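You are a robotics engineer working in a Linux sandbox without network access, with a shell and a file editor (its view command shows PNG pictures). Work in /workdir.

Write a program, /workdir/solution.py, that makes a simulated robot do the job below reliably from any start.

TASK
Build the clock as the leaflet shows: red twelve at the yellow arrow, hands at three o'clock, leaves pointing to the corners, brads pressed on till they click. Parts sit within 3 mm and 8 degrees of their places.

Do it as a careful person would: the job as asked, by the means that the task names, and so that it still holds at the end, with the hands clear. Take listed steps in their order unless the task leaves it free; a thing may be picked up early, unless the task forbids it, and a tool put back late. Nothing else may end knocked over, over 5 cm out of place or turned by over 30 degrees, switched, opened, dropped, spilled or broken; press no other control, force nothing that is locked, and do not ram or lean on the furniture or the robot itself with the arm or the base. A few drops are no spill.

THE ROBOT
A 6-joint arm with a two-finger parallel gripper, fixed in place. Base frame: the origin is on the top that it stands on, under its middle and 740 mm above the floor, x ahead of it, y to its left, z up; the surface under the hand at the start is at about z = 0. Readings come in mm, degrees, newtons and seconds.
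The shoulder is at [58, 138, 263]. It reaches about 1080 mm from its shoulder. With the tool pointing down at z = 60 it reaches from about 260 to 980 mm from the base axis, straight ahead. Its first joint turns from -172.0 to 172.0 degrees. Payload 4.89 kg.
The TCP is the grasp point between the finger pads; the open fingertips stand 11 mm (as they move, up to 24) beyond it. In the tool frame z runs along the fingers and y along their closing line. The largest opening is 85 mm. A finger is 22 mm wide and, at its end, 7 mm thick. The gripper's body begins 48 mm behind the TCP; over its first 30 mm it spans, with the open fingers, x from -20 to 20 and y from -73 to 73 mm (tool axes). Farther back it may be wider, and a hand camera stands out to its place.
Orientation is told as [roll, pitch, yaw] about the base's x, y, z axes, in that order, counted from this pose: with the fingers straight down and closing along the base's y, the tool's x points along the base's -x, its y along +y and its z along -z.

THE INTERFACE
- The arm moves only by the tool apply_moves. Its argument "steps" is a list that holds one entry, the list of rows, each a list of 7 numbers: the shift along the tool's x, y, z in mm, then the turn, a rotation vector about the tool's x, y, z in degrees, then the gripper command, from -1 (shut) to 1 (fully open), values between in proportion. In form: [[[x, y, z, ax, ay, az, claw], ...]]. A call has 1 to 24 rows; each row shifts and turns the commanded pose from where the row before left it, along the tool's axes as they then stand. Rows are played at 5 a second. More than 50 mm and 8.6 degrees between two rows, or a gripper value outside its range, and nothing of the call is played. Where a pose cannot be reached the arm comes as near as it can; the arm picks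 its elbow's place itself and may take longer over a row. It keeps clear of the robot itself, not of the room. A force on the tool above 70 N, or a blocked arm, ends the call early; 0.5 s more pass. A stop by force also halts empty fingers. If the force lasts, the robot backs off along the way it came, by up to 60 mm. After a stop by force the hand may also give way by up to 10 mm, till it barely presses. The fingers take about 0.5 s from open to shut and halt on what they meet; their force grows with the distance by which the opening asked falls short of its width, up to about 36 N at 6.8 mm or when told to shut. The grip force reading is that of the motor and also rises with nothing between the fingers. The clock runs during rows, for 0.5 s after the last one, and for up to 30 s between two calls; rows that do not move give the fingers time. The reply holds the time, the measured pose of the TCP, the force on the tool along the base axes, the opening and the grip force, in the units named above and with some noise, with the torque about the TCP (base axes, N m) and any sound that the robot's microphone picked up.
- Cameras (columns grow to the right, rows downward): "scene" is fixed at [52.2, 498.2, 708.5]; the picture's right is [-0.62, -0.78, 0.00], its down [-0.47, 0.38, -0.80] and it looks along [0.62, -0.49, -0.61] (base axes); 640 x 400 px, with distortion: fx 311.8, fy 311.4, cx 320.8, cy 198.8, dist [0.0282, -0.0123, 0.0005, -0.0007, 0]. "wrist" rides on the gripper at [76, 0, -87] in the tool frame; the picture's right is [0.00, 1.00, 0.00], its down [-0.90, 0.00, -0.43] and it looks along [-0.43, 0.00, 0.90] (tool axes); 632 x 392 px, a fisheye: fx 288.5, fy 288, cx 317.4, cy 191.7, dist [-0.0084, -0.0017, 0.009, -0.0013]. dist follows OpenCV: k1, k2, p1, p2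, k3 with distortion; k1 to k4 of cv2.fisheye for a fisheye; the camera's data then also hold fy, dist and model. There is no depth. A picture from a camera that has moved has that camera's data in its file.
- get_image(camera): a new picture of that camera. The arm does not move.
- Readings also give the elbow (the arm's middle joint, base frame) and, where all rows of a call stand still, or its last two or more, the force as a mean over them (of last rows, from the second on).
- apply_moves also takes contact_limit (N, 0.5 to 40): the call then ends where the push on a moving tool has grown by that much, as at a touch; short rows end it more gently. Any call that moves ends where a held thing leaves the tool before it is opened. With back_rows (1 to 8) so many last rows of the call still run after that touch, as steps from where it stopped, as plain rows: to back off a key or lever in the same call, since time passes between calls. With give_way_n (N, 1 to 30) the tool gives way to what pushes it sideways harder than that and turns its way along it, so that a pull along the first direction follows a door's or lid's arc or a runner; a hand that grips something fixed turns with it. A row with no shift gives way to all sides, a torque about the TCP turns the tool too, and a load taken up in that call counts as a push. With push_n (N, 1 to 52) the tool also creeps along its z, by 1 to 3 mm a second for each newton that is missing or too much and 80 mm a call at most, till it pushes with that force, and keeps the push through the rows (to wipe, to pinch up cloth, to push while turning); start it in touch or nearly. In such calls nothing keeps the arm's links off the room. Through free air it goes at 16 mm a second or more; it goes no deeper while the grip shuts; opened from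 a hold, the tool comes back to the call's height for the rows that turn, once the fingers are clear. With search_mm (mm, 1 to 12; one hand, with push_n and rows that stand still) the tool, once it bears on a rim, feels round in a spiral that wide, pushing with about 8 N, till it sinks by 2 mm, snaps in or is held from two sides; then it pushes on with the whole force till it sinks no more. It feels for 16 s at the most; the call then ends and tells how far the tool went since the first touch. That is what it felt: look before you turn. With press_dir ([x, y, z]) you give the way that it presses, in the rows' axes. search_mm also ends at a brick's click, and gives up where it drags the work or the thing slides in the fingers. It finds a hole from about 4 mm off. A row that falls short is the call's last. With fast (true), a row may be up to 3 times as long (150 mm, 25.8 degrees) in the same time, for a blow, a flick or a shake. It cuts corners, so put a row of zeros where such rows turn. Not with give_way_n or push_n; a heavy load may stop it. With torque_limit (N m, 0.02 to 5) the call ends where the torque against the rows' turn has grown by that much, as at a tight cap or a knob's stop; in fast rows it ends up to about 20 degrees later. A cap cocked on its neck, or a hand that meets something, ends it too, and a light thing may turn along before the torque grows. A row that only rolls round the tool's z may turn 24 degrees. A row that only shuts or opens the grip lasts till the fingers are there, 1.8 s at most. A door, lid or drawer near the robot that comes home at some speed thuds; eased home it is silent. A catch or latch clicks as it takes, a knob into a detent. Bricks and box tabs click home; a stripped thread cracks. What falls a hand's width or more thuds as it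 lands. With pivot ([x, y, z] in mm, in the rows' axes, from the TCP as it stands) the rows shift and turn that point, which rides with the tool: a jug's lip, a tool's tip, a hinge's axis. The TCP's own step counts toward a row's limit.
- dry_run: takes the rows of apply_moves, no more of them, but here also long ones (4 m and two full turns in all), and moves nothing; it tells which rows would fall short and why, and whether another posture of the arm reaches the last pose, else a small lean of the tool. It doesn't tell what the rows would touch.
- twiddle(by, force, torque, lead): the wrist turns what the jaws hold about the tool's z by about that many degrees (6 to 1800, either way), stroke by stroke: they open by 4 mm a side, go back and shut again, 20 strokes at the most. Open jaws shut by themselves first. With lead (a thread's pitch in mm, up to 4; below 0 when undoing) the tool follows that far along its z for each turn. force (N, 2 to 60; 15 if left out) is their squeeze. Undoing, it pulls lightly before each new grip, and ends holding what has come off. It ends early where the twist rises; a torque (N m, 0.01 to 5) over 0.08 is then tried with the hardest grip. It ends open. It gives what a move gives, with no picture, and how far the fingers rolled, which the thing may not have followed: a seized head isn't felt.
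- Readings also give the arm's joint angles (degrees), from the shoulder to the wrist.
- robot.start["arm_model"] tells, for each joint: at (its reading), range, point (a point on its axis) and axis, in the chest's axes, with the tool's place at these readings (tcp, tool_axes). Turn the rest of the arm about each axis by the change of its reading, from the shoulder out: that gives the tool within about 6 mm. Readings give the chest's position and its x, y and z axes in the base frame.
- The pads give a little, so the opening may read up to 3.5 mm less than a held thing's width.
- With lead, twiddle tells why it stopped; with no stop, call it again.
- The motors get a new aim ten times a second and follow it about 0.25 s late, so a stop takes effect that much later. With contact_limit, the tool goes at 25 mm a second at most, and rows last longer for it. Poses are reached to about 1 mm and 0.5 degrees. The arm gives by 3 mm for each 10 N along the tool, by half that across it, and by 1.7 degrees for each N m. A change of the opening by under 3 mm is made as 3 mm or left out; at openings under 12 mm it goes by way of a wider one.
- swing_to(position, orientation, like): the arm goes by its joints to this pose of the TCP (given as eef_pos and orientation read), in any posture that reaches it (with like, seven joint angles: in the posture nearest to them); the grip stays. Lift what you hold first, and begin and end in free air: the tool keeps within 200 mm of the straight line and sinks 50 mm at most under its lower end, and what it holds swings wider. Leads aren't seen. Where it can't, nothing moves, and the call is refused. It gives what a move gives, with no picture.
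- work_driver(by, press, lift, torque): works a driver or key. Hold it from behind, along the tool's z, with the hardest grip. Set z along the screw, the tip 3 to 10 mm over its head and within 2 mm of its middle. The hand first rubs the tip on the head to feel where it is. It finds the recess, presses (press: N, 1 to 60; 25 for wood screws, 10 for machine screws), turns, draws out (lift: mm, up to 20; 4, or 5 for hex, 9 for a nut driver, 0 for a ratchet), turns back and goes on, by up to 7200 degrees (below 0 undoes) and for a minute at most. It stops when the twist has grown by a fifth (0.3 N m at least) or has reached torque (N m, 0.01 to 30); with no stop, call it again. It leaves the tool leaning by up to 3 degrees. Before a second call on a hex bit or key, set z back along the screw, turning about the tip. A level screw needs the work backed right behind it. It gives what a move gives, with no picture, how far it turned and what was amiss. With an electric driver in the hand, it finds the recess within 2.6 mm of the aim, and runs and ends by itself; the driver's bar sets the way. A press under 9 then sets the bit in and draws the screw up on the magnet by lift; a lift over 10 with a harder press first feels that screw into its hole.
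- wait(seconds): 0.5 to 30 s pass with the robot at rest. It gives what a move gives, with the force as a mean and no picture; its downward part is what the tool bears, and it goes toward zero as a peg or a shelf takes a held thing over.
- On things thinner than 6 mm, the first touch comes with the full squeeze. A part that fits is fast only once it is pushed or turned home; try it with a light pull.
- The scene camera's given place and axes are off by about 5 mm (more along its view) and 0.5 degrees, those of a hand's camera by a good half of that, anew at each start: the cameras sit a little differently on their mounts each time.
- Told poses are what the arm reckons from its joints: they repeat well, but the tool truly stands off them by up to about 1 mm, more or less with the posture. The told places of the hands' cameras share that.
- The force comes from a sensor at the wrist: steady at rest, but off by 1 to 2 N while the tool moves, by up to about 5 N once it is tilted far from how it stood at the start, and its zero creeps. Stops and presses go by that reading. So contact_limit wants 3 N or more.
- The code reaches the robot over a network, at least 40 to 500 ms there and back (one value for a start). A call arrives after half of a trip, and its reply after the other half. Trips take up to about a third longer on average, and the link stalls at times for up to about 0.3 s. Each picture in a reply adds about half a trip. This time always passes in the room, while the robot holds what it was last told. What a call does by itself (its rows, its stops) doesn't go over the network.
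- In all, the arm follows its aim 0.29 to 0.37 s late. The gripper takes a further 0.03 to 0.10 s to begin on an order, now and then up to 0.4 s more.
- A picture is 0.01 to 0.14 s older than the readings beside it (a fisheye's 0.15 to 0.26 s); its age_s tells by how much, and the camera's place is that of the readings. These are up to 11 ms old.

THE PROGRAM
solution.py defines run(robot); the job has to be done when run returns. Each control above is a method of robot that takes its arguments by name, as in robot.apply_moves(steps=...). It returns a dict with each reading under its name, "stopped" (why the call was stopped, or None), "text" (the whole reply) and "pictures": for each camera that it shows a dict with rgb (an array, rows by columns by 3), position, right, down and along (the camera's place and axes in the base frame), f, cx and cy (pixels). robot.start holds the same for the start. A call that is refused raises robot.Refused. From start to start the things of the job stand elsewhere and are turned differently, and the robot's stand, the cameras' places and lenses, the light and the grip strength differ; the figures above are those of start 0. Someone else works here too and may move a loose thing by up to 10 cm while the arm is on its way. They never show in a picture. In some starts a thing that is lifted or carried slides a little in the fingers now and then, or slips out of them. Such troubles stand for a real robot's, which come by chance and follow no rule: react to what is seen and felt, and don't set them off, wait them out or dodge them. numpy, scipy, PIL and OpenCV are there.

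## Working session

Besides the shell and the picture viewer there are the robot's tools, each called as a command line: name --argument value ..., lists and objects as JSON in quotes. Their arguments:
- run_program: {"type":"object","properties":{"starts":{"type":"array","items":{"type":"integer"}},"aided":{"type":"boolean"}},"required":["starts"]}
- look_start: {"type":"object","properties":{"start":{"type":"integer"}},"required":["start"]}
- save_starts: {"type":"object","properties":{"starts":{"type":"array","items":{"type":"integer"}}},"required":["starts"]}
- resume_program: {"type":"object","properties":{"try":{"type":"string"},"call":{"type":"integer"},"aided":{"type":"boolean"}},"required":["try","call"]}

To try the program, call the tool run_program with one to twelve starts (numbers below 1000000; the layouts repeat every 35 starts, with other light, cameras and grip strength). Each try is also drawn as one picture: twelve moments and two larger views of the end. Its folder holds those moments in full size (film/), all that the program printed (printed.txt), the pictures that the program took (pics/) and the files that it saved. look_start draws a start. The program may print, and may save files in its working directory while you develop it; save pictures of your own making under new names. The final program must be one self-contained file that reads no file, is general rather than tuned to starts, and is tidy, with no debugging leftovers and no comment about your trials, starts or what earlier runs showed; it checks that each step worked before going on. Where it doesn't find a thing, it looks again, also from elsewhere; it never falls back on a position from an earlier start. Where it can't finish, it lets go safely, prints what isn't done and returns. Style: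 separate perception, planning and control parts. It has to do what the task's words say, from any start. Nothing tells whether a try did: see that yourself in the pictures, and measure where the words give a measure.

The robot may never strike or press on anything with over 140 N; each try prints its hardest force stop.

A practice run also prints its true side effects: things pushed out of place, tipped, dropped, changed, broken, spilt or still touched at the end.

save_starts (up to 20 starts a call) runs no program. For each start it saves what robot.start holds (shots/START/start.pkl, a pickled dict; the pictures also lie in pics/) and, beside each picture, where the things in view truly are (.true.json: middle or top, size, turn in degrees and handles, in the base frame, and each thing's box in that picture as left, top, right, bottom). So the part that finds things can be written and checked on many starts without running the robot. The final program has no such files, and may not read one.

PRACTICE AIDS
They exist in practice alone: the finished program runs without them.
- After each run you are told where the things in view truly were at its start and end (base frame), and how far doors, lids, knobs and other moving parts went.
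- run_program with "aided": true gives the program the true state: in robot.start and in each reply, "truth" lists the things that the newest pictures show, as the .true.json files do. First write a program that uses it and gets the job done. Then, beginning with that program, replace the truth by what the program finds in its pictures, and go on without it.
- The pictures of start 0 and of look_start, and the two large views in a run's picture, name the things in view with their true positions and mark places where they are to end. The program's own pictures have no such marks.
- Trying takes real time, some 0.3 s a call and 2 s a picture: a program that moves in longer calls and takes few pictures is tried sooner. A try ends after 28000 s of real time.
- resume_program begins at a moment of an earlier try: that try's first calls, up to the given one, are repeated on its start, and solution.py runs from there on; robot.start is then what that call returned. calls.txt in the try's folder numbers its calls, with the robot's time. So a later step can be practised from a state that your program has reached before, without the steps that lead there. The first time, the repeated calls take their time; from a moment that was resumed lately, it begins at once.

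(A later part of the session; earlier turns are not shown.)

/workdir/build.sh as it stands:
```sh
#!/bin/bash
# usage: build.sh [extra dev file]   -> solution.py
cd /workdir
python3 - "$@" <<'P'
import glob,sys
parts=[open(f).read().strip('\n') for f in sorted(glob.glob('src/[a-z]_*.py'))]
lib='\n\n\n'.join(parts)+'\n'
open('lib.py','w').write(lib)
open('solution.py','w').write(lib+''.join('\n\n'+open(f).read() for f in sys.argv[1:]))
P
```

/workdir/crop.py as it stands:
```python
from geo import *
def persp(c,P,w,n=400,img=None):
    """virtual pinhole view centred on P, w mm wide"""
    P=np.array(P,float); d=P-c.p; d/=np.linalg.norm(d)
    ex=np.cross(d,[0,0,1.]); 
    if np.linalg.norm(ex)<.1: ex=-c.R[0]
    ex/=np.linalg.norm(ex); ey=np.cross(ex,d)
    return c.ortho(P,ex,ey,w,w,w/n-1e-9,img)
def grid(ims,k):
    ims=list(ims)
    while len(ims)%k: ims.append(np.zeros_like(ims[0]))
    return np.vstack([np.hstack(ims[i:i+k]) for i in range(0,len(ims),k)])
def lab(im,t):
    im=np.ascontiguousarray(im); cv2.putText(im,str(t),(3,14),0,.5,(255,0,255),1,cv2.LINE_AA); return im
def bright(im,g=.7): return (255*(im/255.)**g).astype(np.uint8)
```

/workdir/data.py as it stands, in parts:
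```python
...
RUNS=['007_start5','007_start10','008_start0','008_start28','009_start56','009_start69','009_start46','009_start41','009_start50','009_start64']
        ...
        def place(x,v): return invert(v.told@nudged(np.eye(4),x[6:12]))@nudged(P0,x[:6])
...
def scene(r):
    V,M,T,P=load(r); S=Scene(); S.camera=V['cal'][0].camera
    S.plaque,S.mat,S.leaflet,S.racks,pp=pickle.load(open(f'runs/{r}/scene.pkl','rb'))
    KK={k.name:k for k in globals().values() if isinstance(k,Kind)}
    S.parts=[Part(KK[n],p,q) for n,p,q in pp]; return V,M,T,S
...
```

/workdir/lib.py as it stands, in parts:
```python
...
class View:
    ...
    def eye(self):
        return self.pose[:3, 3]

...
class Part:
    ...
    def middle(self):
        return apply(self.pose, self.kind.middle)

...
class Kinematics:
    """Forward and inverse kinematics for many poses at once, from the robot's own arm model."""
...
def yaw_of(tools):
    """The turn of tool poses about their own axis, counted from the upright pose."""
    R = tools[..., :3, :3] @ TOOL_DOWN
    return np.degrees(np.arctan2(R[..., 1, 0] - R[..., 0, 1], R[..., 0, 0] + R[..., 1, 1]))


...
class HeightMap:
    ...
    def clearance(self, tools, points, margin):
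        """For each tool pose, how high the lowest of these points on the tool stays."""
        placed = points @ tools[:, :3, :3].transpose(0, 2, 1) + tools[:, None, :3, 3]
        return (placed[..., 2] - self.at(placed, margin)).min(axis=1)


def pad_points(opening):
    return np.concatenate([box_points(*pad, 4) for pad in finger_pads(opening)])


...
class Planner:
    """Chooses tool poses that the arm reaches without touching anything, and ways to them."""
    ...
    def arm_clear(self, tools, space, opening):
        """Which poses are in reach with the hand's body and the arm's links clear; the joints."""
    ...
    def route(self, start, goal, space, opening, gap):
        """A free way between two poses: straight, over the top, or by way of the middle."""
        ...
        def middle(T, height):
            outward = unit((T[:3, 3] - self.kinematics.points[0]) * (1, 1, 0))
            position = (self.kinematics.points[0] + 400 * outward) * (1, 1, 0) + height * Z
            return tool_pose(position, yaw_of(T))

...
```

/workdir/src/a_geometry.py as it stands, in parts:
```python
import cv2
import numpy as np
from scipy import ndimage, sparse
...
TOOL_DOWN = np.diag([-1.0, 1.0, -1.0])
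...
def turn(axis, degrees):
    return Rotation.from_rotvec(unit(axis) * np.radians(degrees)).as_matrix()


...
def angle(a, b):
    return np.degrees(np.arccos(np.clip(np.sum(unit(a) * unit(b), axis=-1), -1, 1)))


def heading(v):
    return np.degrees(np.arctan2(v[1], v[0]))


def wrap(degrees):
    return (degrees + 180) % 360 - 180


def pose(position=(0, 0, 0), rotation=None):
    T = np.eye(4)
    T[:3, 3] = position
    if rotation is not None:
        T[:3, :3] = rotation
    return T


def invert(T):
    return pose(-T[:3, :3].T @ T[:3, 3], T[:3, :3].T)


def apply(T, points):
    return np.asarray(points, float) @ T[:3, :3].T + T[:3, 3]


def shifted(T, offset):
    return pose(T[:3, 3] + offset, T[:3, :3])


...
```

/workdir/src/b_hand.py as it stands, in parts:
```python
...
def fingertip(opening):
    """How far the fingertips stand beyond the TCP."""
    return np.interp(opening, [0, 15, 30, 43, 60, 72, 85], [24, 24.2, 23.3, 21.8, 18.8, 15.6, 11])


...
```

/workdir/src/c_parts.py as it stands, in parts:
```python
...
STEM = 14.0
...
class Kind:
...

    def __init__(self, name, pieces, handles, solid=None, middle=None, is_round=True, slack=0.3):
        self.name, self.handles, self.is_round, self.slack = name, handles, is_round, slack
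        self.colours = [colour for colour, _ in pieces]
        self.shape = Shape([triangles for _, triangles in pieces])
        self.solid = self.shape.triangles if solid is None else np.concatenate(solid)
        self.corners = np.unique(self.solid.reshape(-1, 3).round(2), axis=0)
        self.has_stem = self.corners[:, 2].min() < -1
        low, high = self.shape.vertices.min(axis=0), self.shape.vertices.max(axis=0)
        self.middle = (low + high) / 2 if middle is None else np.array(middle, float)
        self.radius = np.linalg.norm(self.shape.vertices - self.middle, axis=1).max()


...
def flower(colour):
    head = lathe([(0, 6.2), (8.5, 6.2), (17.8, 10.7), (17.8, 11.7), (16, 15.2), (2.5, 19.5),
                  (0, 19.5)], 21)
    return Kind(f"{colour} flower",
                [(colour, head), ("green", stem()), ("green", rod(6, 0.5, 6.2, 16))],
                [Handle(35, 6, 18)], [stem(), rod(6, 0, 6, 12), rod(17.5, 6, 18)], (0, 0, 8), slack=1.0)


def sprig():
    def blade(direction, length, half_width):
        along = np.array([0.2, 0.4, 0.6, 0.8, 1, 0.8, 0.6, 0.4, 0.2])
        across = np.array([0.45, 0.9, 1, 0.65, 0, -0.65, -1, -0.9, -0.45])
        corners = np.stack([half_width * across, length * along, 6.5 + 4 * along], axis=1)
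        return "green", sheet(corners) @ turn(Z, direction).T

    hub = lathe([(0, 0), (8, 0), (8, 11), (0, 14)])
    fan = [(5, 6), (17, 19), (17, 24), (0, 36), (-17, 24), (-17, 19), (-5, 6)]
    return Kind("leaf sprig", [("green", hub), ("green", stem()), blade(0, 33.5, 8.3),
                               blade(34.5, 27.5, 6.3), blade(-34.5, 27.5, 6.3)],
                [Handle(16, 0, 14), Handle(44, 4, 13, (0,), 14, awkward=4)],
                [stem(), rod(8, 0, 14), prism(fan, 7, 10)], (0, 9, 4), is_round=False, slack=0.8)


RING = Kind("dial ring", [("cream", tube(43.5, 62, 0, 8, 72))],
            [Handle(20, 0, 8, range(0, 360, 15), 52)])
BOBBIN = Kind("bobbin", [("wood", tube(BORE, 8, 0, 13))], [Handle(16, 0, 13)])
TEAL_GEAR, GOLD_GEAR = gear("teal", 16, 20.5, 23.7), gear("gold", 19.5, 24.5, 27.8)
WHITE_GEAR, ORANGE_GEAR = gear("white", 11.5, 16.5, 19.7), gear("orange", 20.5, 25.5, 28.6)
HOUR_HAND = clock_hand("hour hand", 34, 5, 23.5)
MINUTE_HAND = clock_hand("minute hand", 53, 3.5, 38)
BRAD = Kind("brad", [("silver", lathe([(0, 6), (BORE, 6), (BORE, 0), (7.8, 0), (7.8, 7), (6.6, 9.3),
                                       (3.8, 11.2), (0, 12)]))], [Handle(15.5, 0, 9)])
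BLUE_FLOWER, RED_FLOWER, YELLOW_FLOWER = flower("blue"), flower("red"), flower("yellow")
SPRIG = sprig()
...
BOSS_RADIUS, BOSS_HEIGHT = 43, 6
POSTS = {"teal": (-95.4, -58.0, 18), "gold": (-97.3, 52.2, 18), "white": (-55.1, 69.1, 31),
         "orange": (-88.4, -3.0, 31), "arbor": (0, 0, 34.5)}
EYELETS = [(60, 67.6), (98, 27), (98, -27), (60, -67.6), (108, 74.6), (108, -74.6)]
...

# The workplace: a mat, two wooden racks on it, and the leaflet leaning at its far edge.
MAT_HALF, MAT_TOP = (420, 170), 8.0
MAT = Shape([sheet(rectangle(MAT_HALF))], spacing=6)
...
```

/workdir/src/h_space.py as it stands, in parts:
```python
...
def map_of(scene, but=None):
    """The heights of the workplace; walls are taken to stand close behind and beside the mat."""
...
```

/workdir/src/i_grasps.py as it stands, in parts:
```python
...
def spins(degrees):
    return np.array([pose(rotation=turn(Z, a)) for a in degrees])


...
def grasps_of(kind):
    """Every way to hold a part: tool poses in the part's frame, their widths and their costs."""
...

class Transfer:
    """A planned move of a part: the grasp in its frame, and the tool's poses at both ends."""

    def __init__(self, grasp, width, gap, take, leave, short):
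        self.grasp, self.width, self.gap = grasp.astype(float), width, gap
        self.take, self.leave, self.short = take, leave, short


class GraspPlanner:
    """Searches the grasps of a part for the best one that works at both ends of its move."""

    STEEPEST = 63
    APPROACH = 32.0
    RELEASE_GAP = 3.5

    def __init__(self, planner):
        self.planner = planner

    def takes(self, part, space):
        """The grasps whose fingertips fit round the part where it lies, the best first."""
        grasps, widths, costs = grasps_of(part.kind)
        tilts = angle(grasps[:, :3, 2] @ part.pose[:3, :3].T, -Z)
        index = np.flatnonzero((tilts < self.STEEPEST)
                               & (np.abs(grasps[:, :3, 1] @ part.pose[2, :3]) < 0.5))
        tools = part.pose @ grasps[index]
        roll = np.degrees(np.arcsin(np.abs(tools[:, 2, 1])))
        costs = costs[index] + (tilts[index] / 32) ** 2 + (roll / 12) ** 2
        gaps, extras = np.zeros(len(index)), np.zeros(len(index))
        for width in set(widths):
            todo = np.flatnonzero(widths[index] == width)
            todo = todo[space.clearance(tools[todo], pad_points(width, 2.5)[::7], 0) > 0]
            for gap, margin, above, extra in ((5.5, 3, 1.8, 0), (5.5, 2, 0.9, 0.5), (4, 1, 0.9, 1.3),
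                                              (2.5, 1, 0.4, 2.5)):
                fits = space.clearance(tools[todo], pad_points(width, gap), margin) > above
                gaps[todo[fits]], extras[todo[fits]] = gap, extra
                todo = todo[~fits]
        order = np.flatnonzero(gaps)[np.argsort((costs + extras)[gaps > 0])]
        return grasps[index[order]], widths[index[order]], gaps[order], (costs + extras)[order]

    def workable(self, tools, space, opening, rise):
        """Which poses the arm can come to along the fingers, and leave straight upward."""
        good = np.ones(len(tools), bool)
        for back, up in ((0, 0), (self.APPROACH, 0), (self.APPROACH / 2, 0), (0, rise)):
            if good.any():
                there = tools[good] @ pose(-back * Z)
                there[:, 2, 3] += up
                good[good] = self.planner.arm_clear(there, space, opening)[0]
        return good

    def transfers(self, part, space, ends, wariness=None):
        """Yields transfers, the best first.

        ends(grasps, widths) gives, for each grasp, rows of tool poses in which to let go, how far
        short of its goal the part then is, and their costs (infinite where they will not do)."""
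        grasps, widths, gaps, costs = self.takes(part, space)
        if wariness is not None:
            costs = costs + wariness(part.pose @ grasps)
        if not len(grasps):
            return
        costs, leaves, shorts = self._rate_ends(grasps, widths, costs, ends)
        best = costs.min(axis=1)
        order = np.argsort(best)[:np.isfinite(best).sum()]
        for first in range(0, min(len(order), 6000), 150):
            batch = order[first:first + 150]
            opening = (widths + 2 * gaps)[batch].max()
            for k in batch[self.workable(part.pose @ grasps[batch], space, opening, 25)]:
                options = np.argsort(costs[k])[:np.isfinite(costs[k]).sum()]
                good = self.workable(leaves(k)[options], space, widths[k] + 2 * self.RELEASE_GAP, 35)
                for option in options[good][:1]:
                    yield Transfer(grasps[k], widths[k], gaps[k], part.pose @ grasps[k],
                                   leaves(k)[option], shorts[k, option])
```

```bash
cd /workdir && python3 - <<'E'
p='/workdir/src/i_grasps.py'; s=open(p).read()
a=s.index('class Transfer:'); b=s.index('class GraspPlanner')
s=s[:a]+'''class Transfer:
    """A planned move of a part: the grasp in its frame, the jaws' width and the gap a side as they
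    come, the part's pose at the goal, and how far above that the fingertips let it come."""

    def __init__(self, grasp, width, gap, goal, short):
        self.grasp, self.width, self.gap, self.goal, self.short = grasp, width, gap, goal, short


def turns_about(point, degrees):
    return pose(point) @ spins(degrees) @ pose(-point)


class Assembling:
    """The goal of putting a part into its seat."""

    def __init__(self, seat, plaque):
        self.placed, self.kind = plaque @ seat.pose, seat.kind
        self.turns = turns_about(self.placed[:3, 3], range(0, 360, 15) if seat.any_turn else [0])
        self.most_short = seat.entry - min(0.45 * seat.entry, 7)

    def aim(self, grasps):
        """For each grasp, the part's pose at the goal and what the tool's tilt there costs."""
        goals = np.tile(self.placed, (len(grasps), 1, 1))
        if self.kind is BOBBIN:
            goals[grasps[:, 2, 2] > 0] = self.placed @ pose(2 * BOBBIN.middle, turn(X, 180))
        return goals, tilt_costs(goals @ grasps)


class Resting:
    """The goal of setting a part down on a free spot, as nearly upright as it can lie."""

    most_short = 7.0

    def __init__(self, kind, spot):
        self.kind, self.spot, self.turns = kind, spot, turns_about(spot, range(0, 360, 15))

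    def aim(self, grasps):
        pitches = np.arange(-60, 61, 6.0)
        tools = np.array([turn(Y, pitch) @ TOOL_DOWN for pitch in pitches])
        rotations = tools @ grasps[:, None, :3, :3].transpose(0, 1, 3, 2)
        ups = rotations[..., 2, :]
        if self.kind is SPRIG:
            amiss = angle(ups, turn(X, self.kind.lying_tilt) @ Z)
        else:
            tilts = angle(np.abs(ups) if self.kind is BOBBIN else ups, Z)
            amiss = np.abs(tilts - self.kind.lying_tilt)
        costs = (pitches / 40) ** 2 + np.minimum(amiss, 90) / 5 + amiss / 50
        goals = np.tile(np.eye(4), (len(grasps), 1, 1))
        goals[:, :3, :3] = rotations[np.arange(len(grasps)), costs.argmin(axis=1)]
        goals[:, :3, 3] = self.spot - goals[:, :3, :3] @ self.kind.middle
        goals[:, 2, 3] = self.spot[2] - np.min(goals[:, 2, :3] @ self.kind.corners.T, axis=1)
        return goals, costs.min(axis=1)


def tilt_costs(tools):
    tilts, rolls = angle(tools[:, :3, 2], -Z), np.degrees(np.arcsin(np.abs(tools[:, 2, 1])))
    return np.where((tilts < 64) & (rolls < 30), (tilts / 32) ** 2 + (rolls / 12) ** 2, np.inf)


'''+s[b:]
a=s.index('    STEEPEST = 63'); 
s=s[:a]+'''    APPROACH = 32.0
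    RELEASE_GAP = 3.5
    # Gap a side, room round and room under the fingertips, and the cost of making do with that.
    ROOMS = ((5.5, 3, 1.8, 0), (5.5, 2, 0.9, 0.5), (4, 1, 0.9, 1.3), (2.5, 1, 0.4, 2.5))

    def __init__(self, planner):
        self.planner = planner

    def workable(self, tools, space, opening):
        """Which poses the arm can come to along the fingers, and leave straight upward."""
        good = np.ones(len(tools), bool)
        for back, up in ((0, 0), (self.APPROACH, 0), (0, 30)):
            if good.any():
                there = tools[good] @ pose(-back * Z)
                there[:, 2, 3] += up
                good[good] = self.planner.arm_clear(there, space, opening)[0]
        return good

    def rate_takes(self, tools, width, space):
        """The gap with which the fingertips fit round a part in each pose, and its cost."""
        gaps, costs = np.zeros(len(tools)), np.full(len(tools), np.inf)
        todo = np.flatnonzero(space.clearance(tools, pad_points(width, 2.5)[::7], 0) > 0)
        for gap, margin, above, cost in self.ROOMS:
            fits = space.clearance(tools[todo], pad_points(width, gap), margin) > above
            gaps[todo[fits]], costs[todo[fits]] = gap, cost
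            todo = todo[~fits]
        return gaps, costs

    def shortfalls(self, tools, width, space):
        """How far above each pose the tool has to stay for its fingertips to open freely."""
        points = pad_points(width, self.RELEASE_GAP)
        tips = points[points[:, 2] > points[:, 2].max() - 8]
        return np.maximum(0, 0.8 - space.clearance(tools, tips, 2))

    def transfers(self, part, goal, space, failed=()):
        """Yields the transfers that work, about the best first, shunning grasps like failed ones."""
        grasps, widths, costs = grasps_of(part.kind)
        costs = costs + tilt_costs(part.pose @ grasps)
        for tool in failed:
            costs = costs + 3 * (np.einsum("nij,ij->n", (part.pose @ grasps)[:, :3, :3], tool[:3, :3]) > 2.8)
        index = np.flatnonzero(np.isfinite(costs))
        goals, goal_costs = goal.aim(grasps[index])
        keep = np.isfinite(goal_costs)
        index, goals, costs = index[keep], goals[keep], (costs[index] + goal_costs)[keep]
        grasps, widths, gaps = grasps[index].astype(float), widths[index], np.zeros(len(index))
        for width in set(widths):
            gaps[widths == width], extra = self.rate_takes(part.pose @ grasps[widths == width],
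                                                           width, space)
            costs[widths == width] += extra
        order = np.argsort(costs)[:np.isfinite(costs).sum()]
        for chunk in np.array_split(order, len(order) // 400 + 1):
            leaves = goal.turns @ (goals[chunk] @ grasps[chunk])[:, None]
            shorts = np.zeros(leaves.shape[:2])
            for width in set(widths[chunk]):
                same = widths[chunk] == width
                shorts[same] = self.shortfalls(leaves[same].reshape(-1, 4, 4), width,
                                               space).reshape(same.sum(), -1)
            leaves[..., 2, 3] += shorts
            takes = part.pose @ grasps[chunk]
            totals = (costs[chunk] + self.twist_costs(takes))[:, None] + self.twist_costs(leaves)
            totals = np.where(shorts < goal.most_short, totals + 0.25 * shorts, np.inf)
            ranked = np.argsort(totals.min(axis=1))[:np.isfinite(totals.min(axis=1)).sum()]
            for batch in np.array_split(ranked, len(ranked) // 60 + 1):
                opening = np.max((widths + 2 * gaps)[chunk[batch]], initial=0)
                for k in batch[self.workable(takes[batch], space, opening)]:
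                    n, options = chunk[k], np.argsort(totals[k])[:np.isfinite(totals[k]).sum()]
                    good = self.workable(leaves[k, options], space, widths[n] + 2 * self.RELEASE_GAP)
                    for option in options[good][:1]:
                        yield Transfer(grasps[n], widths[n], gaps[n], goal.turns[option] @ goals[n],
                                       shorts[k, option])

    def twist_costs(self, tools):
        """A slight cost for turning the last joint far from the middle of its range."""
        outward = np.moveaxis(tools[..., :3, 3] - self.planner.kinematics.points[0], -1, 0)
        return (wrap(heading(outward) - yaw_of(tools)) / 200) ** 2
'''
open(p,'w').write(s)
p='/workdir/src/a_geometry.py'; s=open(p).read()
s=s.replace("import cv2\n","import functools\nimport itertools\n\nimport cv2\n",1); open(p,'w').write(s)
p='/workdir/src/c_parts.py'; s=open(p).read()
s=s.replace("is_round=True, slack=0.3):","is_round=True, slack=0.3,\n                 lying_tilt=0):").replace("        self.colours = [colour","        self.lying_tilt = lying_tilt\n        self.colours = [colour")
s=s.replace("(0, 0, 8), slack=1.0)","(0, 0, 8), slack=1.0, lying_tilt=54)").replace("is_round=False, slack=0.8)","is_round=False, slack=0.8,\n                lying_tilt=-36)")
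s=s.replace("\n# The workplace: a mat",'''

class Seat:
    """A part's place on the plaque; entry is how far above it the part first engages."""

    def __init__(self, name, kind, place, height, entry, yaw=None):
        self.name, self.kind, self.entry, self.any_turn = name, kind, entry, yaw is None
        self.pose = pose((*place[:2], height), turn(Z, yaw or 0))


def on_post(name, kind, post_name, height, yaw=None):
    return Seat(name, kind, POSTS[post_name], height, POSTS[post_name][2] - height, yaw)


# The seats in the leaflet's order.
SEATS = [
    Seat("dial ring", RING, (0, 0), 0, BOSS_HEIGHT, yaw=0),
    on_post("bobbin for the white gear", BOBBIN, "white", 0),
    on_post("bobbin for the orange gear", BOBBIN, "orange", 0),
    on_post("teal gear", TEAL_GEAR, "teal", 0),
    on_post("gold gear", GOLD_GEAR, "gold", 0),
    on_post("white gear", WHITE_GEAR, "white", 13),
    on_post("orange gear", ORANGE_GEAR, "orange", 13),
    on_post("hour hand", HOUR_HAND, "arbor", 7.5, yaw=-90),
    on_post("minute hand", MINUTE_HAND, "arbor", 16.5, yaw=0),
    on_post("brad of the teal gear", BRAD, "teal", 12),
    on_post("brad of the gold gear", BRAD, "gold", 12),
    on_post("brad of the white gear", BRAD, "white", 25),
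    on_post("brad of the orange gear", BRAD, "orange", 25),
    on_post("brad of the hands", BRAD, "arbor", 25.5),
    Seat("blue flower", BLUE_FLOWER, EYELETS[0], 0, STEM),
    Seat("upper red flower", RED_FLOWER, EYELETS[1], 0, STEM),
    Seat("yellow flower", YELLOW_FLOWER, EYELETS[2], 0, STEM),
    Seat("lower red flower", RED_FLOWER, EYELETS[3], 0, STEM),
    Seat("upper leaves", SPRIG, EYELETS[4], 0, STEM, yaw=-47),
    Seat("lower leaves", SPRIG, EYELETS[5], 0, STEM, yaw=-133),
]

# The workplace: a mat''')
open(p,'w').write(s)
E
./build.sh; cat > t_plan.py <<'E'
from data import *
import sys
st=pickle.load(open('shots/0/start.pkl','rb')); K=Kinematics(st); P=Planner(K); G=GraspPlanner(P)
def desc(part,t):
    tk=part.pose@t.grasp; lv=t.goal@t.grasp
    return 'w%d gap%.1f tilt %d->%d short %.1f tipz %.1f'%(t.width,t.gap,angle(tk[:3,2],-Z),angle(lv[:3,2],-Z),t.short,apply(t.grasp,(0,0,fingertip(t.width)))[2])
for r in [RUNS[int(a)] for a in sys.argv[1:]]:
    V,M,T,S=scene(r); print(r)
    for seat in SEATS:
        c=[p for p in S.parts if p.kind is seat.kind and p.seat is None]
        if not c: print('  no',seat.name); continue
        p=c[0]; t0=time.time()
        if p.kind is BRAD: p.pose=pose((*p.middle[:2],8))
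        sp=map_of(S,p); t=next(G.transfers(p,Assembling(seat,S.plaque),sp),None); how=''
        if t is None:
            t=next(G.transfers(p,Resting(p.kind,apply(S.mat,(-300,-100,0))),sp),None); how='REST %s'%(t and round(angle(t.goal[:3,2],Z)))
        t1=time.time()
        if t:
            load=apply(invert(t.grasp),p.kind.corners); a=shifted(p.pose@t.grasp,25*Z); b=shifted(t.goal@t.grasp,(seat.entry+8)*Z)
            w=P.route(a,b,sp,t.width,10,load); w0=P.route(K.tool,p.pose@t.grasp@pose(-32*Z),map_of(S),t.width+11,10)
        print('  ',seat.name[:14].ljust(14),'%3d'%p.tilt,t and desc(p,t),how,w0 is not None,None if w is None else (len(w),round(w[:,2,3].max())),'%.1f %.1f'%(t1-t0,time.time()-t1))
        p.pose=S.plaque@seat.pose; p.seat=seat
E
python3 t_plan.py 1 5
```

```text
007_start10
   dial ring        0 w20 gap5.5 tilt 0->0 short 0.0 tipz 1.5 REST 0 True (19, 115) 0.5 0.1
   bobbin for the   0 w16 gap5.5 tilt 0->0 short 0.0 tipz 2.0  True (11, 115) 0.5 0.1
   bobbin for the  73 None REST None True (11, 115) 0.1 0.0
   teal gear        0 w16 gap5.5 tilt 0->0 short 0.0 tipz 5.0  True (6, 95) 0.4 0.1
   gold gear        0 w16 gap5.5 tilt 0->0 short 0.0 tipz 5.0  True (6, 95) 0.4 0.1
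   white gear       0 w16 gap5.5 tilt 0->0 short 0.0 tipz 5.0  True (12, 115) 0.4 0.1
   orange gear     11 w16 gap5.5 tilt 2->12 short 0.0 tipz 7.0  True (25, 140) 0.5 0.5
   hour hand        0 w14 gap5.5 tilt 0->0 short 0.0 tipz 2.0  True (31, 115) 0.6 0.2
   minute hand      0 w14 gap5.5 tilt 0->0 short 0.0 tipz 1.0  True (17, 115) 0.7 0.1
   brad of the te   0 w15 gap5.5 tilt 0->0 short 0.0 tipz 1.0  True (10, 95) 0.4 0.1
   brad of the go   0 w15 gap5.5 tilt 0->0 short 0.0 tipz 1.0  True (6, 95) 0.2 0.1
   brad of the wh   0 w15 gap5.5 tilt 0->0 short 0.0 tipz 1.0  True (10, 95) 0.3 0.1
   brad of the or   0 w15 gap5.5 tilt 0->0 short 0.0 tipz 1.0  True (9, 115) 0.2 0.1
   brad of the ha   0 w15 gap5.5 tilt 0->0 short 0.0 tipz 1.0  True (8, 115) 0.2 0.1
   blue flower      0 w35 gap5.5 tilt 0->0 short 0.0 tipz 7.5  True (7, 95) 0.8 0.1
   upper red flow   0 w35 gap5.5 tilt 0->0 short 0.0 tipz 6.5  False (13, 95) 0.7 0.9
   yellow flower  178 w35 gap5.5 tilt 47->59 short 0.0 tipz 8.1 REST 72 False (28, 140) 0.5 1.0
   lower red flow  64 w35 gap5.5 tilt 27->36 short 0.0 tipz 12.0 REST 54 True (22, 115) 0.8 0.1
   upper leaves     0 w44 gap5.5 tilt 47->36 short 0.0 tipz 9.8 REST 12 True (23, 115) 1.6 0.2
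   lower leaves    87 None REST None True (23, 115) 0.1 0.0
009_start69
   dial ring        0 w20 gap5.5 tilt 0->0 short 0.0 tipz 2.5 REST 0 True (19, 115) 0.2 0.2
   bobbin for the   0 w16 gap5.5 tilt 0->0 short 0.0 tipz 2.0  True (12, 95) 0.3 0.1
   bobbin for the   0 w16 gap5.5 tilt 0->0 short 0.0 tipz 2.0  True (15, 115) 0.3 0.1
   teal gear        0 w16 gap5.5 tilt 0->0 short 0.0 tipz 5.0  True (6, 95) 0.2 0.1
   gold gear        0 w16 gap5.5 tilt 0->0 short 0.0 tipz 5.0  True (6, 95) 0.2 0.1
   white gear      16 w16 gap5.5 tilt 1->18 short 0.0 tipz 8.4  True (24, 115) 0.3 0.4
   orange gear      0 w16 gap5.5 tilt 0->0 short 0.0 tipz 5.0  True (12, 115) 0.2 0.1
   hour hand        0 w14 gap5.5 tilt 0->0 short 0.0 tipz 2.0  True (31, 115) 0.1 0.1
   minute hand      0 w14 gap5.5 tilt 0->0 short 0.0 tipz 3.0  True (17, 98) 0.1 0.1
   brad of the te   0 w15 gap5.5 tilt 0->0 short 0.0 tipz 1.0  True (10, 95) 0.2 0.1
   brad of the go   0 w15 gap5.5 tilt 0->0 short 0.0 tipz 2.0  True (13, 115) 0.2 0.1
   brad of the wh   0 w15 gap5.5 tilt 0->0 short 0.0 tipz 1.0  True (6, 95) 0.2 0.1
   brad of the or   0 w15 gap5.5 tilt 0->0 short 0.0 tipz 1.0  True (6, 95) 0.2 0.1
   brad of the ha   0 w15 gap5.5 tilt 0->0 short 0.0 tipz 1.0  True (8, 115) 0.2 0.1
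   blue flower      0 w35 gap5.5 tilt 0->0 short 0.0 tipz 7.5  True (7, 95) 0.5 0.1
   upper red flow   0 w35 gap5.5 tilt 0->0 short 0.0 tipz 1.5  True (9, 95) 0.6 0.1
   yellow flower    0 w35 gap5.5 tilt 5->6 short 0.0 tipz 7.5  True (12, 95) 0.5 0.1
   lower red flow  71 w35 gap5.5 tilt 29->41 short 0.0 tipz 8.7  True (17, 140) 0.2 0.2
   upper leaves     0 w44 gap5.5 tilt 47->36 short 0.0 tipz 9.8 REST 12 True (23, 115) 0.8 0.2
   lower leaves    90 None REST None True (23, 115) 0.1 0.0
```

```bash
cd /workdir && ls -la . src runs && cat build.sh && wc -l src/*.py
```

```text
.:
total 256
drwxr-xr-x  8 agent agent  4096 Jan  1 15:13 .
drwxr-xr-x 22 root  root   4096 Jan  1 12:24 ..
-rwxr-xr-x  1 agent agent   343 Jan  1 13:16 build.sh
-rw-r--r--  1 agent agent  2032 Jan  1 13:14 cal1.py
-rw-r--r--  1 agent agent   673 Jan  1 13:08 crop.py
-rw-r--r--  1 agent agent  2762 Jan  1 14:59 data.py
-rw-r--r--  1 agent agent  2450 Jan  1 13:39 dev_collect.py
-rw-r--r--  1 agent agent  1505 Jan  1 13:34 dev_head.py
-rw-r--r--  1 agent agent  2490 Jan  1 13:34 dev_orbit.py
-rw-r--r--  1 agent agent   961 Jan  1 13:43 dev_x.py
-rw-r--r--  1 agent agent  3512 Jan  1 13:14 eng.py
-rw-r--r--  1 agent agent  2477 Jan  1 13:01 geo.py
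-rw-r--r--  1 agent agent 79453 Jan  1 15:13 lib.py
-rw-r--r--  1 agent agent  1422 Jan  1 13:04 mini.py
drwxr-xr-x  2 agent agent  4096 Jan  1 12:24 pics
drwxr-xr-x 18 agent agent  4096 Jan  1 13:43 runs
drwxr-xr-x 42 agent agent  4096 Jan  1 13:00 shots
-rw-r--r--  1 agent agent 79453 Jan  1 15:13 solution.py
drwxr-xr-x  2 agent agent  4096 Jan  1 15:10 src
drwxr-xr-x  3 agent agent  4096 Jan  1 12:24 start0
-rw-r--r--  1 agent agent   643 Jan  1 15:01 t.py
-rw-r--r--  1 agent agent  1431 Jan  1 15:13 t_plan.py
-rw-r--r--  1 agent agent  1389 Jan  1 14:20 t_survey.py
-rw-r--r--  1 agent agent   756 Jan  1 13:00 tl.py
drwxr-xr-x  2 agent agent  4096 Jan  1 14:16 v

runs:
total 72
drwxr-xr-x 18 agent agent 4096 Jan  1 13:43 .
drwxr-xr-x  8 agent agent 4096 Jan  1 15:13 ..
drwxr-xr-x  4 agent agent 4096 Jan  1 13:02 003_start0
drwxr-xr-x  4 agent agent 4096 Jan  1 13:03 004_start0
drwxr-xr-x  4 agent agent 4096 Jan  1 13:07 005_start0
drwxr-xr-x  4 agent agent 4096 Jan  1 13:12 006_start4
drwxr-xr-x  4 agent agent 4096 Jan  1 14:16 007_start10
drwxr-xr-x  4 agent agent 4096 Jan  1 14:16 007_start5
drwxr-xr-x  4 agent agent 4096 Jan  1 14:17 008_start0
drwxr-xr-x  4 agent agent 4096 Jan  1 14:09 008_start28
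drwxr-xr-x  4 agent agent 4096 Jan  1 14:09 009_start41
drwxr-xr-x  4 agent agent 4096 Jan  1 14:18 009_start46
drwxr-xr-x  4 agent agent 4096 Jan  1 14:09 009_start50
drwxr-xr-x  4 agent agent 4096 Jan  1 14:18 009_start56
drwxr-xr-x  4 agent agent 4096 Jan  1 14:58 009_start64
drwxr-xr-x  4 agent agent 4096 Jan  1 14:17 009_start69
drwxr-xr-x  4 agent agent 4096 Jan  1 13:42 010_start41
drwxr-xr-x  4 agent agent 4096 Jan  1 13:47 011_start5

src:
total 104
drwxr-xr-x 2 agent agent  4096 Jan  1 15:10 .
drwxr-xr-x 8 agent agent  4096 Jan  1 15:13 ..
-rw-r--r-- 1 agent agent  8237 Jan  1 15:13 a_geometry.py
-rw-r--r-- 1 agent agent  1777 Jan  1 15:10 b_hand.py
-rw-r--r-- 1 agent agent  9175 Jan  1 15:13 c_parts.py
-rw-r--r-- 1 agent agent 19682 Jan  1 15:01 d_sight.py
-rw-r--r-- 1 agent agent 13581 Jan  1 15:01 e_scene.py
-rw-r--r-- 1 agent agent  3363 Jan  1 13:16 g_kinematics.py
-rw-r--r-- 1 agent agent 11603 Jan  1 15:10 h_space.py
-rw-r--r-- 1 agent agent  9844 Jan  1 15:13 i_grasps.py
-rw-r--r-- 1 agent agent  2175 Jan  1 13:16 k_arm.py
#!/bin/bash
# usage: build.sh [extra dev file]   -> solution.py
cd /workdir
python3 - "$@" <<'P'
import glob,sys
parts=[open(f).read().strip('\n') for f in sorted(glob.glob('src/[a-z]_*.py'))]
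lib='\n\n\n'.join(parts)+'\n'
open('lib.py','w').write(lib)
open('solution.py','w').write(lib+''.join('\n\n'+open(f).read() for f in sys.argv[1:]))
P
  210 src/a_geometry.py
   43 src/b_hand.py
  190 src/c_parts.py
  380 src/d_sight.py
  264 src/e_scene.py
   62 src/g_kinematics.py
  218 src/h_space.py
  188 src/i_grasps.py
   60 src/k_arm.py
 1615 total
```

```bash
cd /workdir && cat src/a_geometry.py src/b_hand.py
```

```text
import functools
import itertools

import cv2
import numpy as np
from scipy import ndimage, sparse
from scipy.spatial.transform import Rotation

# ======================================================================================
# Geometry.  Lengths are in mm, angles in degrees, poses are 4 x 4 matrices.
# ======================================================================================

X, Y, Z = np.eye(3)
TOOL_DOWN = np.diag([-1.0, 1.0, -1.0])


def unit(v):
    v = np.asarray(v, float)
    return v / (np.linalg.norm(v, axis=-1, keepdims=True) + 1e-12)


def turn(axis, degrees):
    return Rotation.from_rotvec(unit(axis) * np.radians(degrees)).as_matrix()


def turn_onto(a, b):
    """The smallest rotation that takes direction a to direction b."""
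    axis = np.cross(a, b)
    if np.linalg.norm(axis) < 1e-9:
        axis = np.cross(a, X if abs(unit(a)[0]) < 0.9 else Y)
    return turn(axis, angle(a, b))


def angle(a, b):
    return np.degrees(np.arccos(np.clip(np.sum(unit(a) * unit(b), axis=-1), -1, 1)))


def heading(v):
    return np.degrees(np.arctan2(v[1], v[0]))


def wrap(degrees):
    return (degrees + 180) % 360 - 180


def pose(position=(0, 0, 0), rotation=None):
    T = np.eye(4)
    T[:3, 3] = position
    if rotation is not None:
        T[:3, :3] = rotation
    return T


def invert(T):
    return pose(-T[:3, :3].T @ T[:3, 3], T[:3, :3].T)


def apply(T, points):
    return np.asarray(points, float) @ T[:3, :3].T + T[:3, 3]


def shifted(T, offset):
    return pose(T[:3, 3] + offset, T[:3, :3])


def nudged(T, change):
    """T shifted by change[:3] and turned about its own origin by the vector change[3:]."""
    return pose(T[:3, 3] + change[:3],
                Rotation.from_rotvec(np.radians(change[3:6])).as_matrix() @ T[:3, :3])


def turn_between(A, B):
    """The rotation vector, in A's axes, that leads from pose A to pose B."""
    return np.degrees(Rotation.from_matrix(A[:3, :3].T @ B[:3, :3]).as_rotvec())


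def blend(A, B, share):
    rotation = Rotation.from_rotvec(np.radians(turn_between(A, B)) * share).as_matrix()
    return pose(A[:3, 3] + share * (B[:3, 3] - A[:3, 3]), A[:3, :3] @ rotation)


def distance(A, B):
    return np.linalg.norm(A[:3, 3] - B[:3, 3])


def sphere_directions(count):
    height = 1 - 2 * (np.arange(count) + 0.5) / count
    around = np.arange(count) * np.pi * (3 - np.sqrt(5))
    radius = np.sqrt(1 - height ** 2)
    return np.stack([radius * np.cos(around), radius * np.sin(around), height], axis=1)


# ======================================================================================
# Shapes: triangle meshes that can tell which of their edges a camera sees.
# ======================================================================================

def lathe(profile, sides=24, at=(0, 0, 0)):
    """Triangles of a body of revolution; the (radius, height) profile runs bottom to top."""
    around = np.linspace(0, 2 * np.pi, sides + 1)
    stretch = 2 / (1 + np.cos(np.pi / sides))
    rings = [np.stack([stretch * r * np.cos(around), stretch * r * np.sin(around),
                       np.full(sides + 1, float(h))], axis=1) for r, h in profile]
    triangles = []
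    for low, high in zip(rings, rings[1:]):
        triangles += [np.stack([low[:-1], low[1:], high[1:]], axis=1),
                      np.stack([low[:-1], high[1:], high[:-1]], axis=1)]
    return np.concatenate(triangles) + at


def sheet(corners):
    """Triangles of a flat polygon that is star-shaped about its mean, corners anticlockwise."""
    corners = np.asarray(corners, float)
    middle = np.broadcast_to(corners.mean(axis=0), corners.shape)
    return np.stack([middle, corners, np.roll(corners, -1, axis=0)], axis=1)


def prism(outline, bottom, top):
    low = np.array([(x, y, bottom) for x, y in outline], float)
    high = low + (top - bottom) * Z
    next_low, next_high = np.roll(low, -1, axis=0), np.roll(high, -1, axis=0)
    return np.concatenate([sheet(high), sheet(low[::-1]),
                           np.stack([low, next_low, next_high], axis=1),
                           np.stack([low, next_high, high], axis=1)])


def box(low, high):
    return prism([(low[0], low[1]), (high[0], low[1]), (high[0], high[1]), (low[0], high[1])],
                 low[2], high[2])


def box_points(low, high, spacing):
    ticks = [np.linspace(a, b, 2 + int((b - a) / spacing)) for a, b in zip(low, high)]
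    points = np.stack(np.meshgrid(*ticks), axis=-1).reshape(-1, 3)
    return points[(np.isclose(points, low) | np.isclose(points, high)).any(axis=1)]


def hidden_behind(triangles, eye, points, slack=0.6):
    """Which points have one of the triangles between them and the eye."""
    a, b, c = (triangles[:, k] - eye for k in range(3))
    volume = np.einsum("ij,ij->i", a, np.cross(b, c))
    sides = np.stack([np.cross(b, c), np.cross(c, a), np.cross(a, b)])
    sides = (sides / np.where(np.abs(volume) < 1e-6, np.inf, volume)[:, None]).astype(np.float32)
    rays = (points - eye).astype(np.float32)
    u, v, w = (rays @ side.T for side in sides)
    beyond = 1 + slack / np.linalg.norm(rays, axis=1, keepdims=True)
    return ((u > 0) & (v > 0) & (w > 0) & (u + v + w > beyond)).any(axis=1)


class Shape:
    """A mesh made of pieces, with points spread along its edges."""

    CREASE = 50
    DIRECTIONS = sphere_directions(300)

    def __init__(self, pieces, spacing=1.6):
        pieces = [self._without_slivers(piece) for piece in pieces]
        self.triangles = np.concatenate(pieces)
        self.owner = np.concatenate([np.full(len(piece), k) for k, piece in enumerate(pieces)])
        self._outlines = {}
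        samples = [self._edge_samples(piece, spacing) for piece in pieces]
        self.points, self.tangents, self.left, self.right, self.inward, self.lengths = (
            np.concatenate(column) for column in zip(*samples))
        self.piece = np.concatenate([np.full(len(s[0]), k) for k, s in enumerate(samples)])
        self.crease = angle(self.left, self.right) > self.CREASE
        self.vertices = np.unique(self.triangles.reshape(-1, 3).round(2), axis=0)

    @staticmethod
    def _normals(triangles):
        return unit(np.cross(triangles[:, 1] - triangles[:, 0], triangles[:, 2] - triangles[:, 0]))

    @classmethod
    def _without_slivers(cls, triangles):
        return triangles[np.linalg.norm(cls._normals(triangles), axis=1) > 0.5]

    @classmethod
    def _edge_samples(cls, triangles, spacing):
        edges = {}
        for triangle, normal in zip(triangles.round(4) + 0.0, cls._normals(triangles)):
            for k in range(3):
                ends = tuple(sorted([tuple(triangle[k]), tuple(triangle[k - 1])]))
                edges.setdefault(ends, []).append((normal, triangle[k - 2]))
        rows = []
        for ends, faces in edges.items():
            a, b = np.array(ends)
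            left, right = faces[0][0], faces[1][0] if len(faces) > 1 else -faces[0][0]
            if left @ right > 0.9995:
                continue
            length = np.linalg.norm(b - a)
            count = max(1, round(length / spacing))
            inward = unit(-left - right if left @ right > -0.999 else faces[0][1] - (a + b) / 2)
            rows += [(a + (b - a) * (k + 0.5) / count, (b - a) / length, left, right, inward,
                      length / count) for k in range(count)]
        return [np.array(column) for column in zip(*rows)]

    def visible_edges(self, eye):
        """Indices of the edge samples that show from the eye, and which are on a contour."""
        sight = eye - self.points
        left = np.einsum("ij,ij->i", self.left, sight) > 0
        right = np.einsum("ij,ij->i", self.right, sight) > 0
        contour = left != right
        index = np.flatnonzero(contour | (self.crease & left))
        index = index[~hidden_behind(self.triangles, eye, self.points[index])]
        return index, contour[index]

    def edges_from(self, direction):
        """As visible_edges, for the nearest of a fixed set of directions."""
        nearest = np.argmax(self.DIRECTIONS @ direction)
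        if nearest not in self._outlines:
            self._outlines[nearest] = self.visible_edges(200 * self.DIRECTIONS[nearest])
        return self._outlines[nearest]
# ======================================================================================
# The robot's hand and stand.
# ======================================================================================

WIDEST = 85.0
CAMERA_PLACE = np.array([76.0, 0.0, -87.0])
HAND_BODY = [((-20, -73, -95), (20, 73, -48)), ((-56, -42, -160), (42, 42, -88)),
             ((42, -20, -125), (100, 20, -78))]
STAND_PLATE = np.array([(-112, -220, 70), (152, 152, 101)])


def fingertip(opening):
    """How far the fingertips stand beyond the TCP."""
    return np.interp(opening, [0, 15, 30, 43, 60, 72, 85], [24, 24.2, 23.3, 21.8, 18.8, 15.6, 11])


def both_sides(low, high):
    return [(low, high), ((low[0], -high[1], low[2]), (high[0], -low[1], high[2]))]


def finger_links(opening):
    half, tip = opening / 2, fingertip(opening)
    return (both_sides((-14, half, tip - 58), (14, half + 28, tip - 38))
            + both_sides((-20, half, tip - 75), (20, min(73, half + 48), tip - 52)))


def hand_boxes(opening):
    """What the hand covers in its own camera's picture."""
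    half, tip = opening / 2, fingertip(opening)
    return (both_sides((-11.5, half - 0.5, tip - 38), (11.5, half + 9, tip + 0.8))
            + both_sides((-20, half - 2, -90), (20, half + 42, tip - 33))
            + [((-22, -40, -100), (24, 40, -46))])


def hand_triangles(opening):
    return np.concatenate([box(*part) for part in hand_boxes(opening)])


def stand_triangles():
    """The plate that the arm stands on, its shoulder and the camera mast."""
    return np.concatenate([box(STAND_PLATE[0] * (1, 1, 0), STAND_PLATE[1]),
                           lathe([(70, 0), (70, 330), (0, 330)], at=(60, 0, 0)),
                           lathe([(50, 0), (50, 900), (0, 900)], at=(-85, -171, 0))])
```

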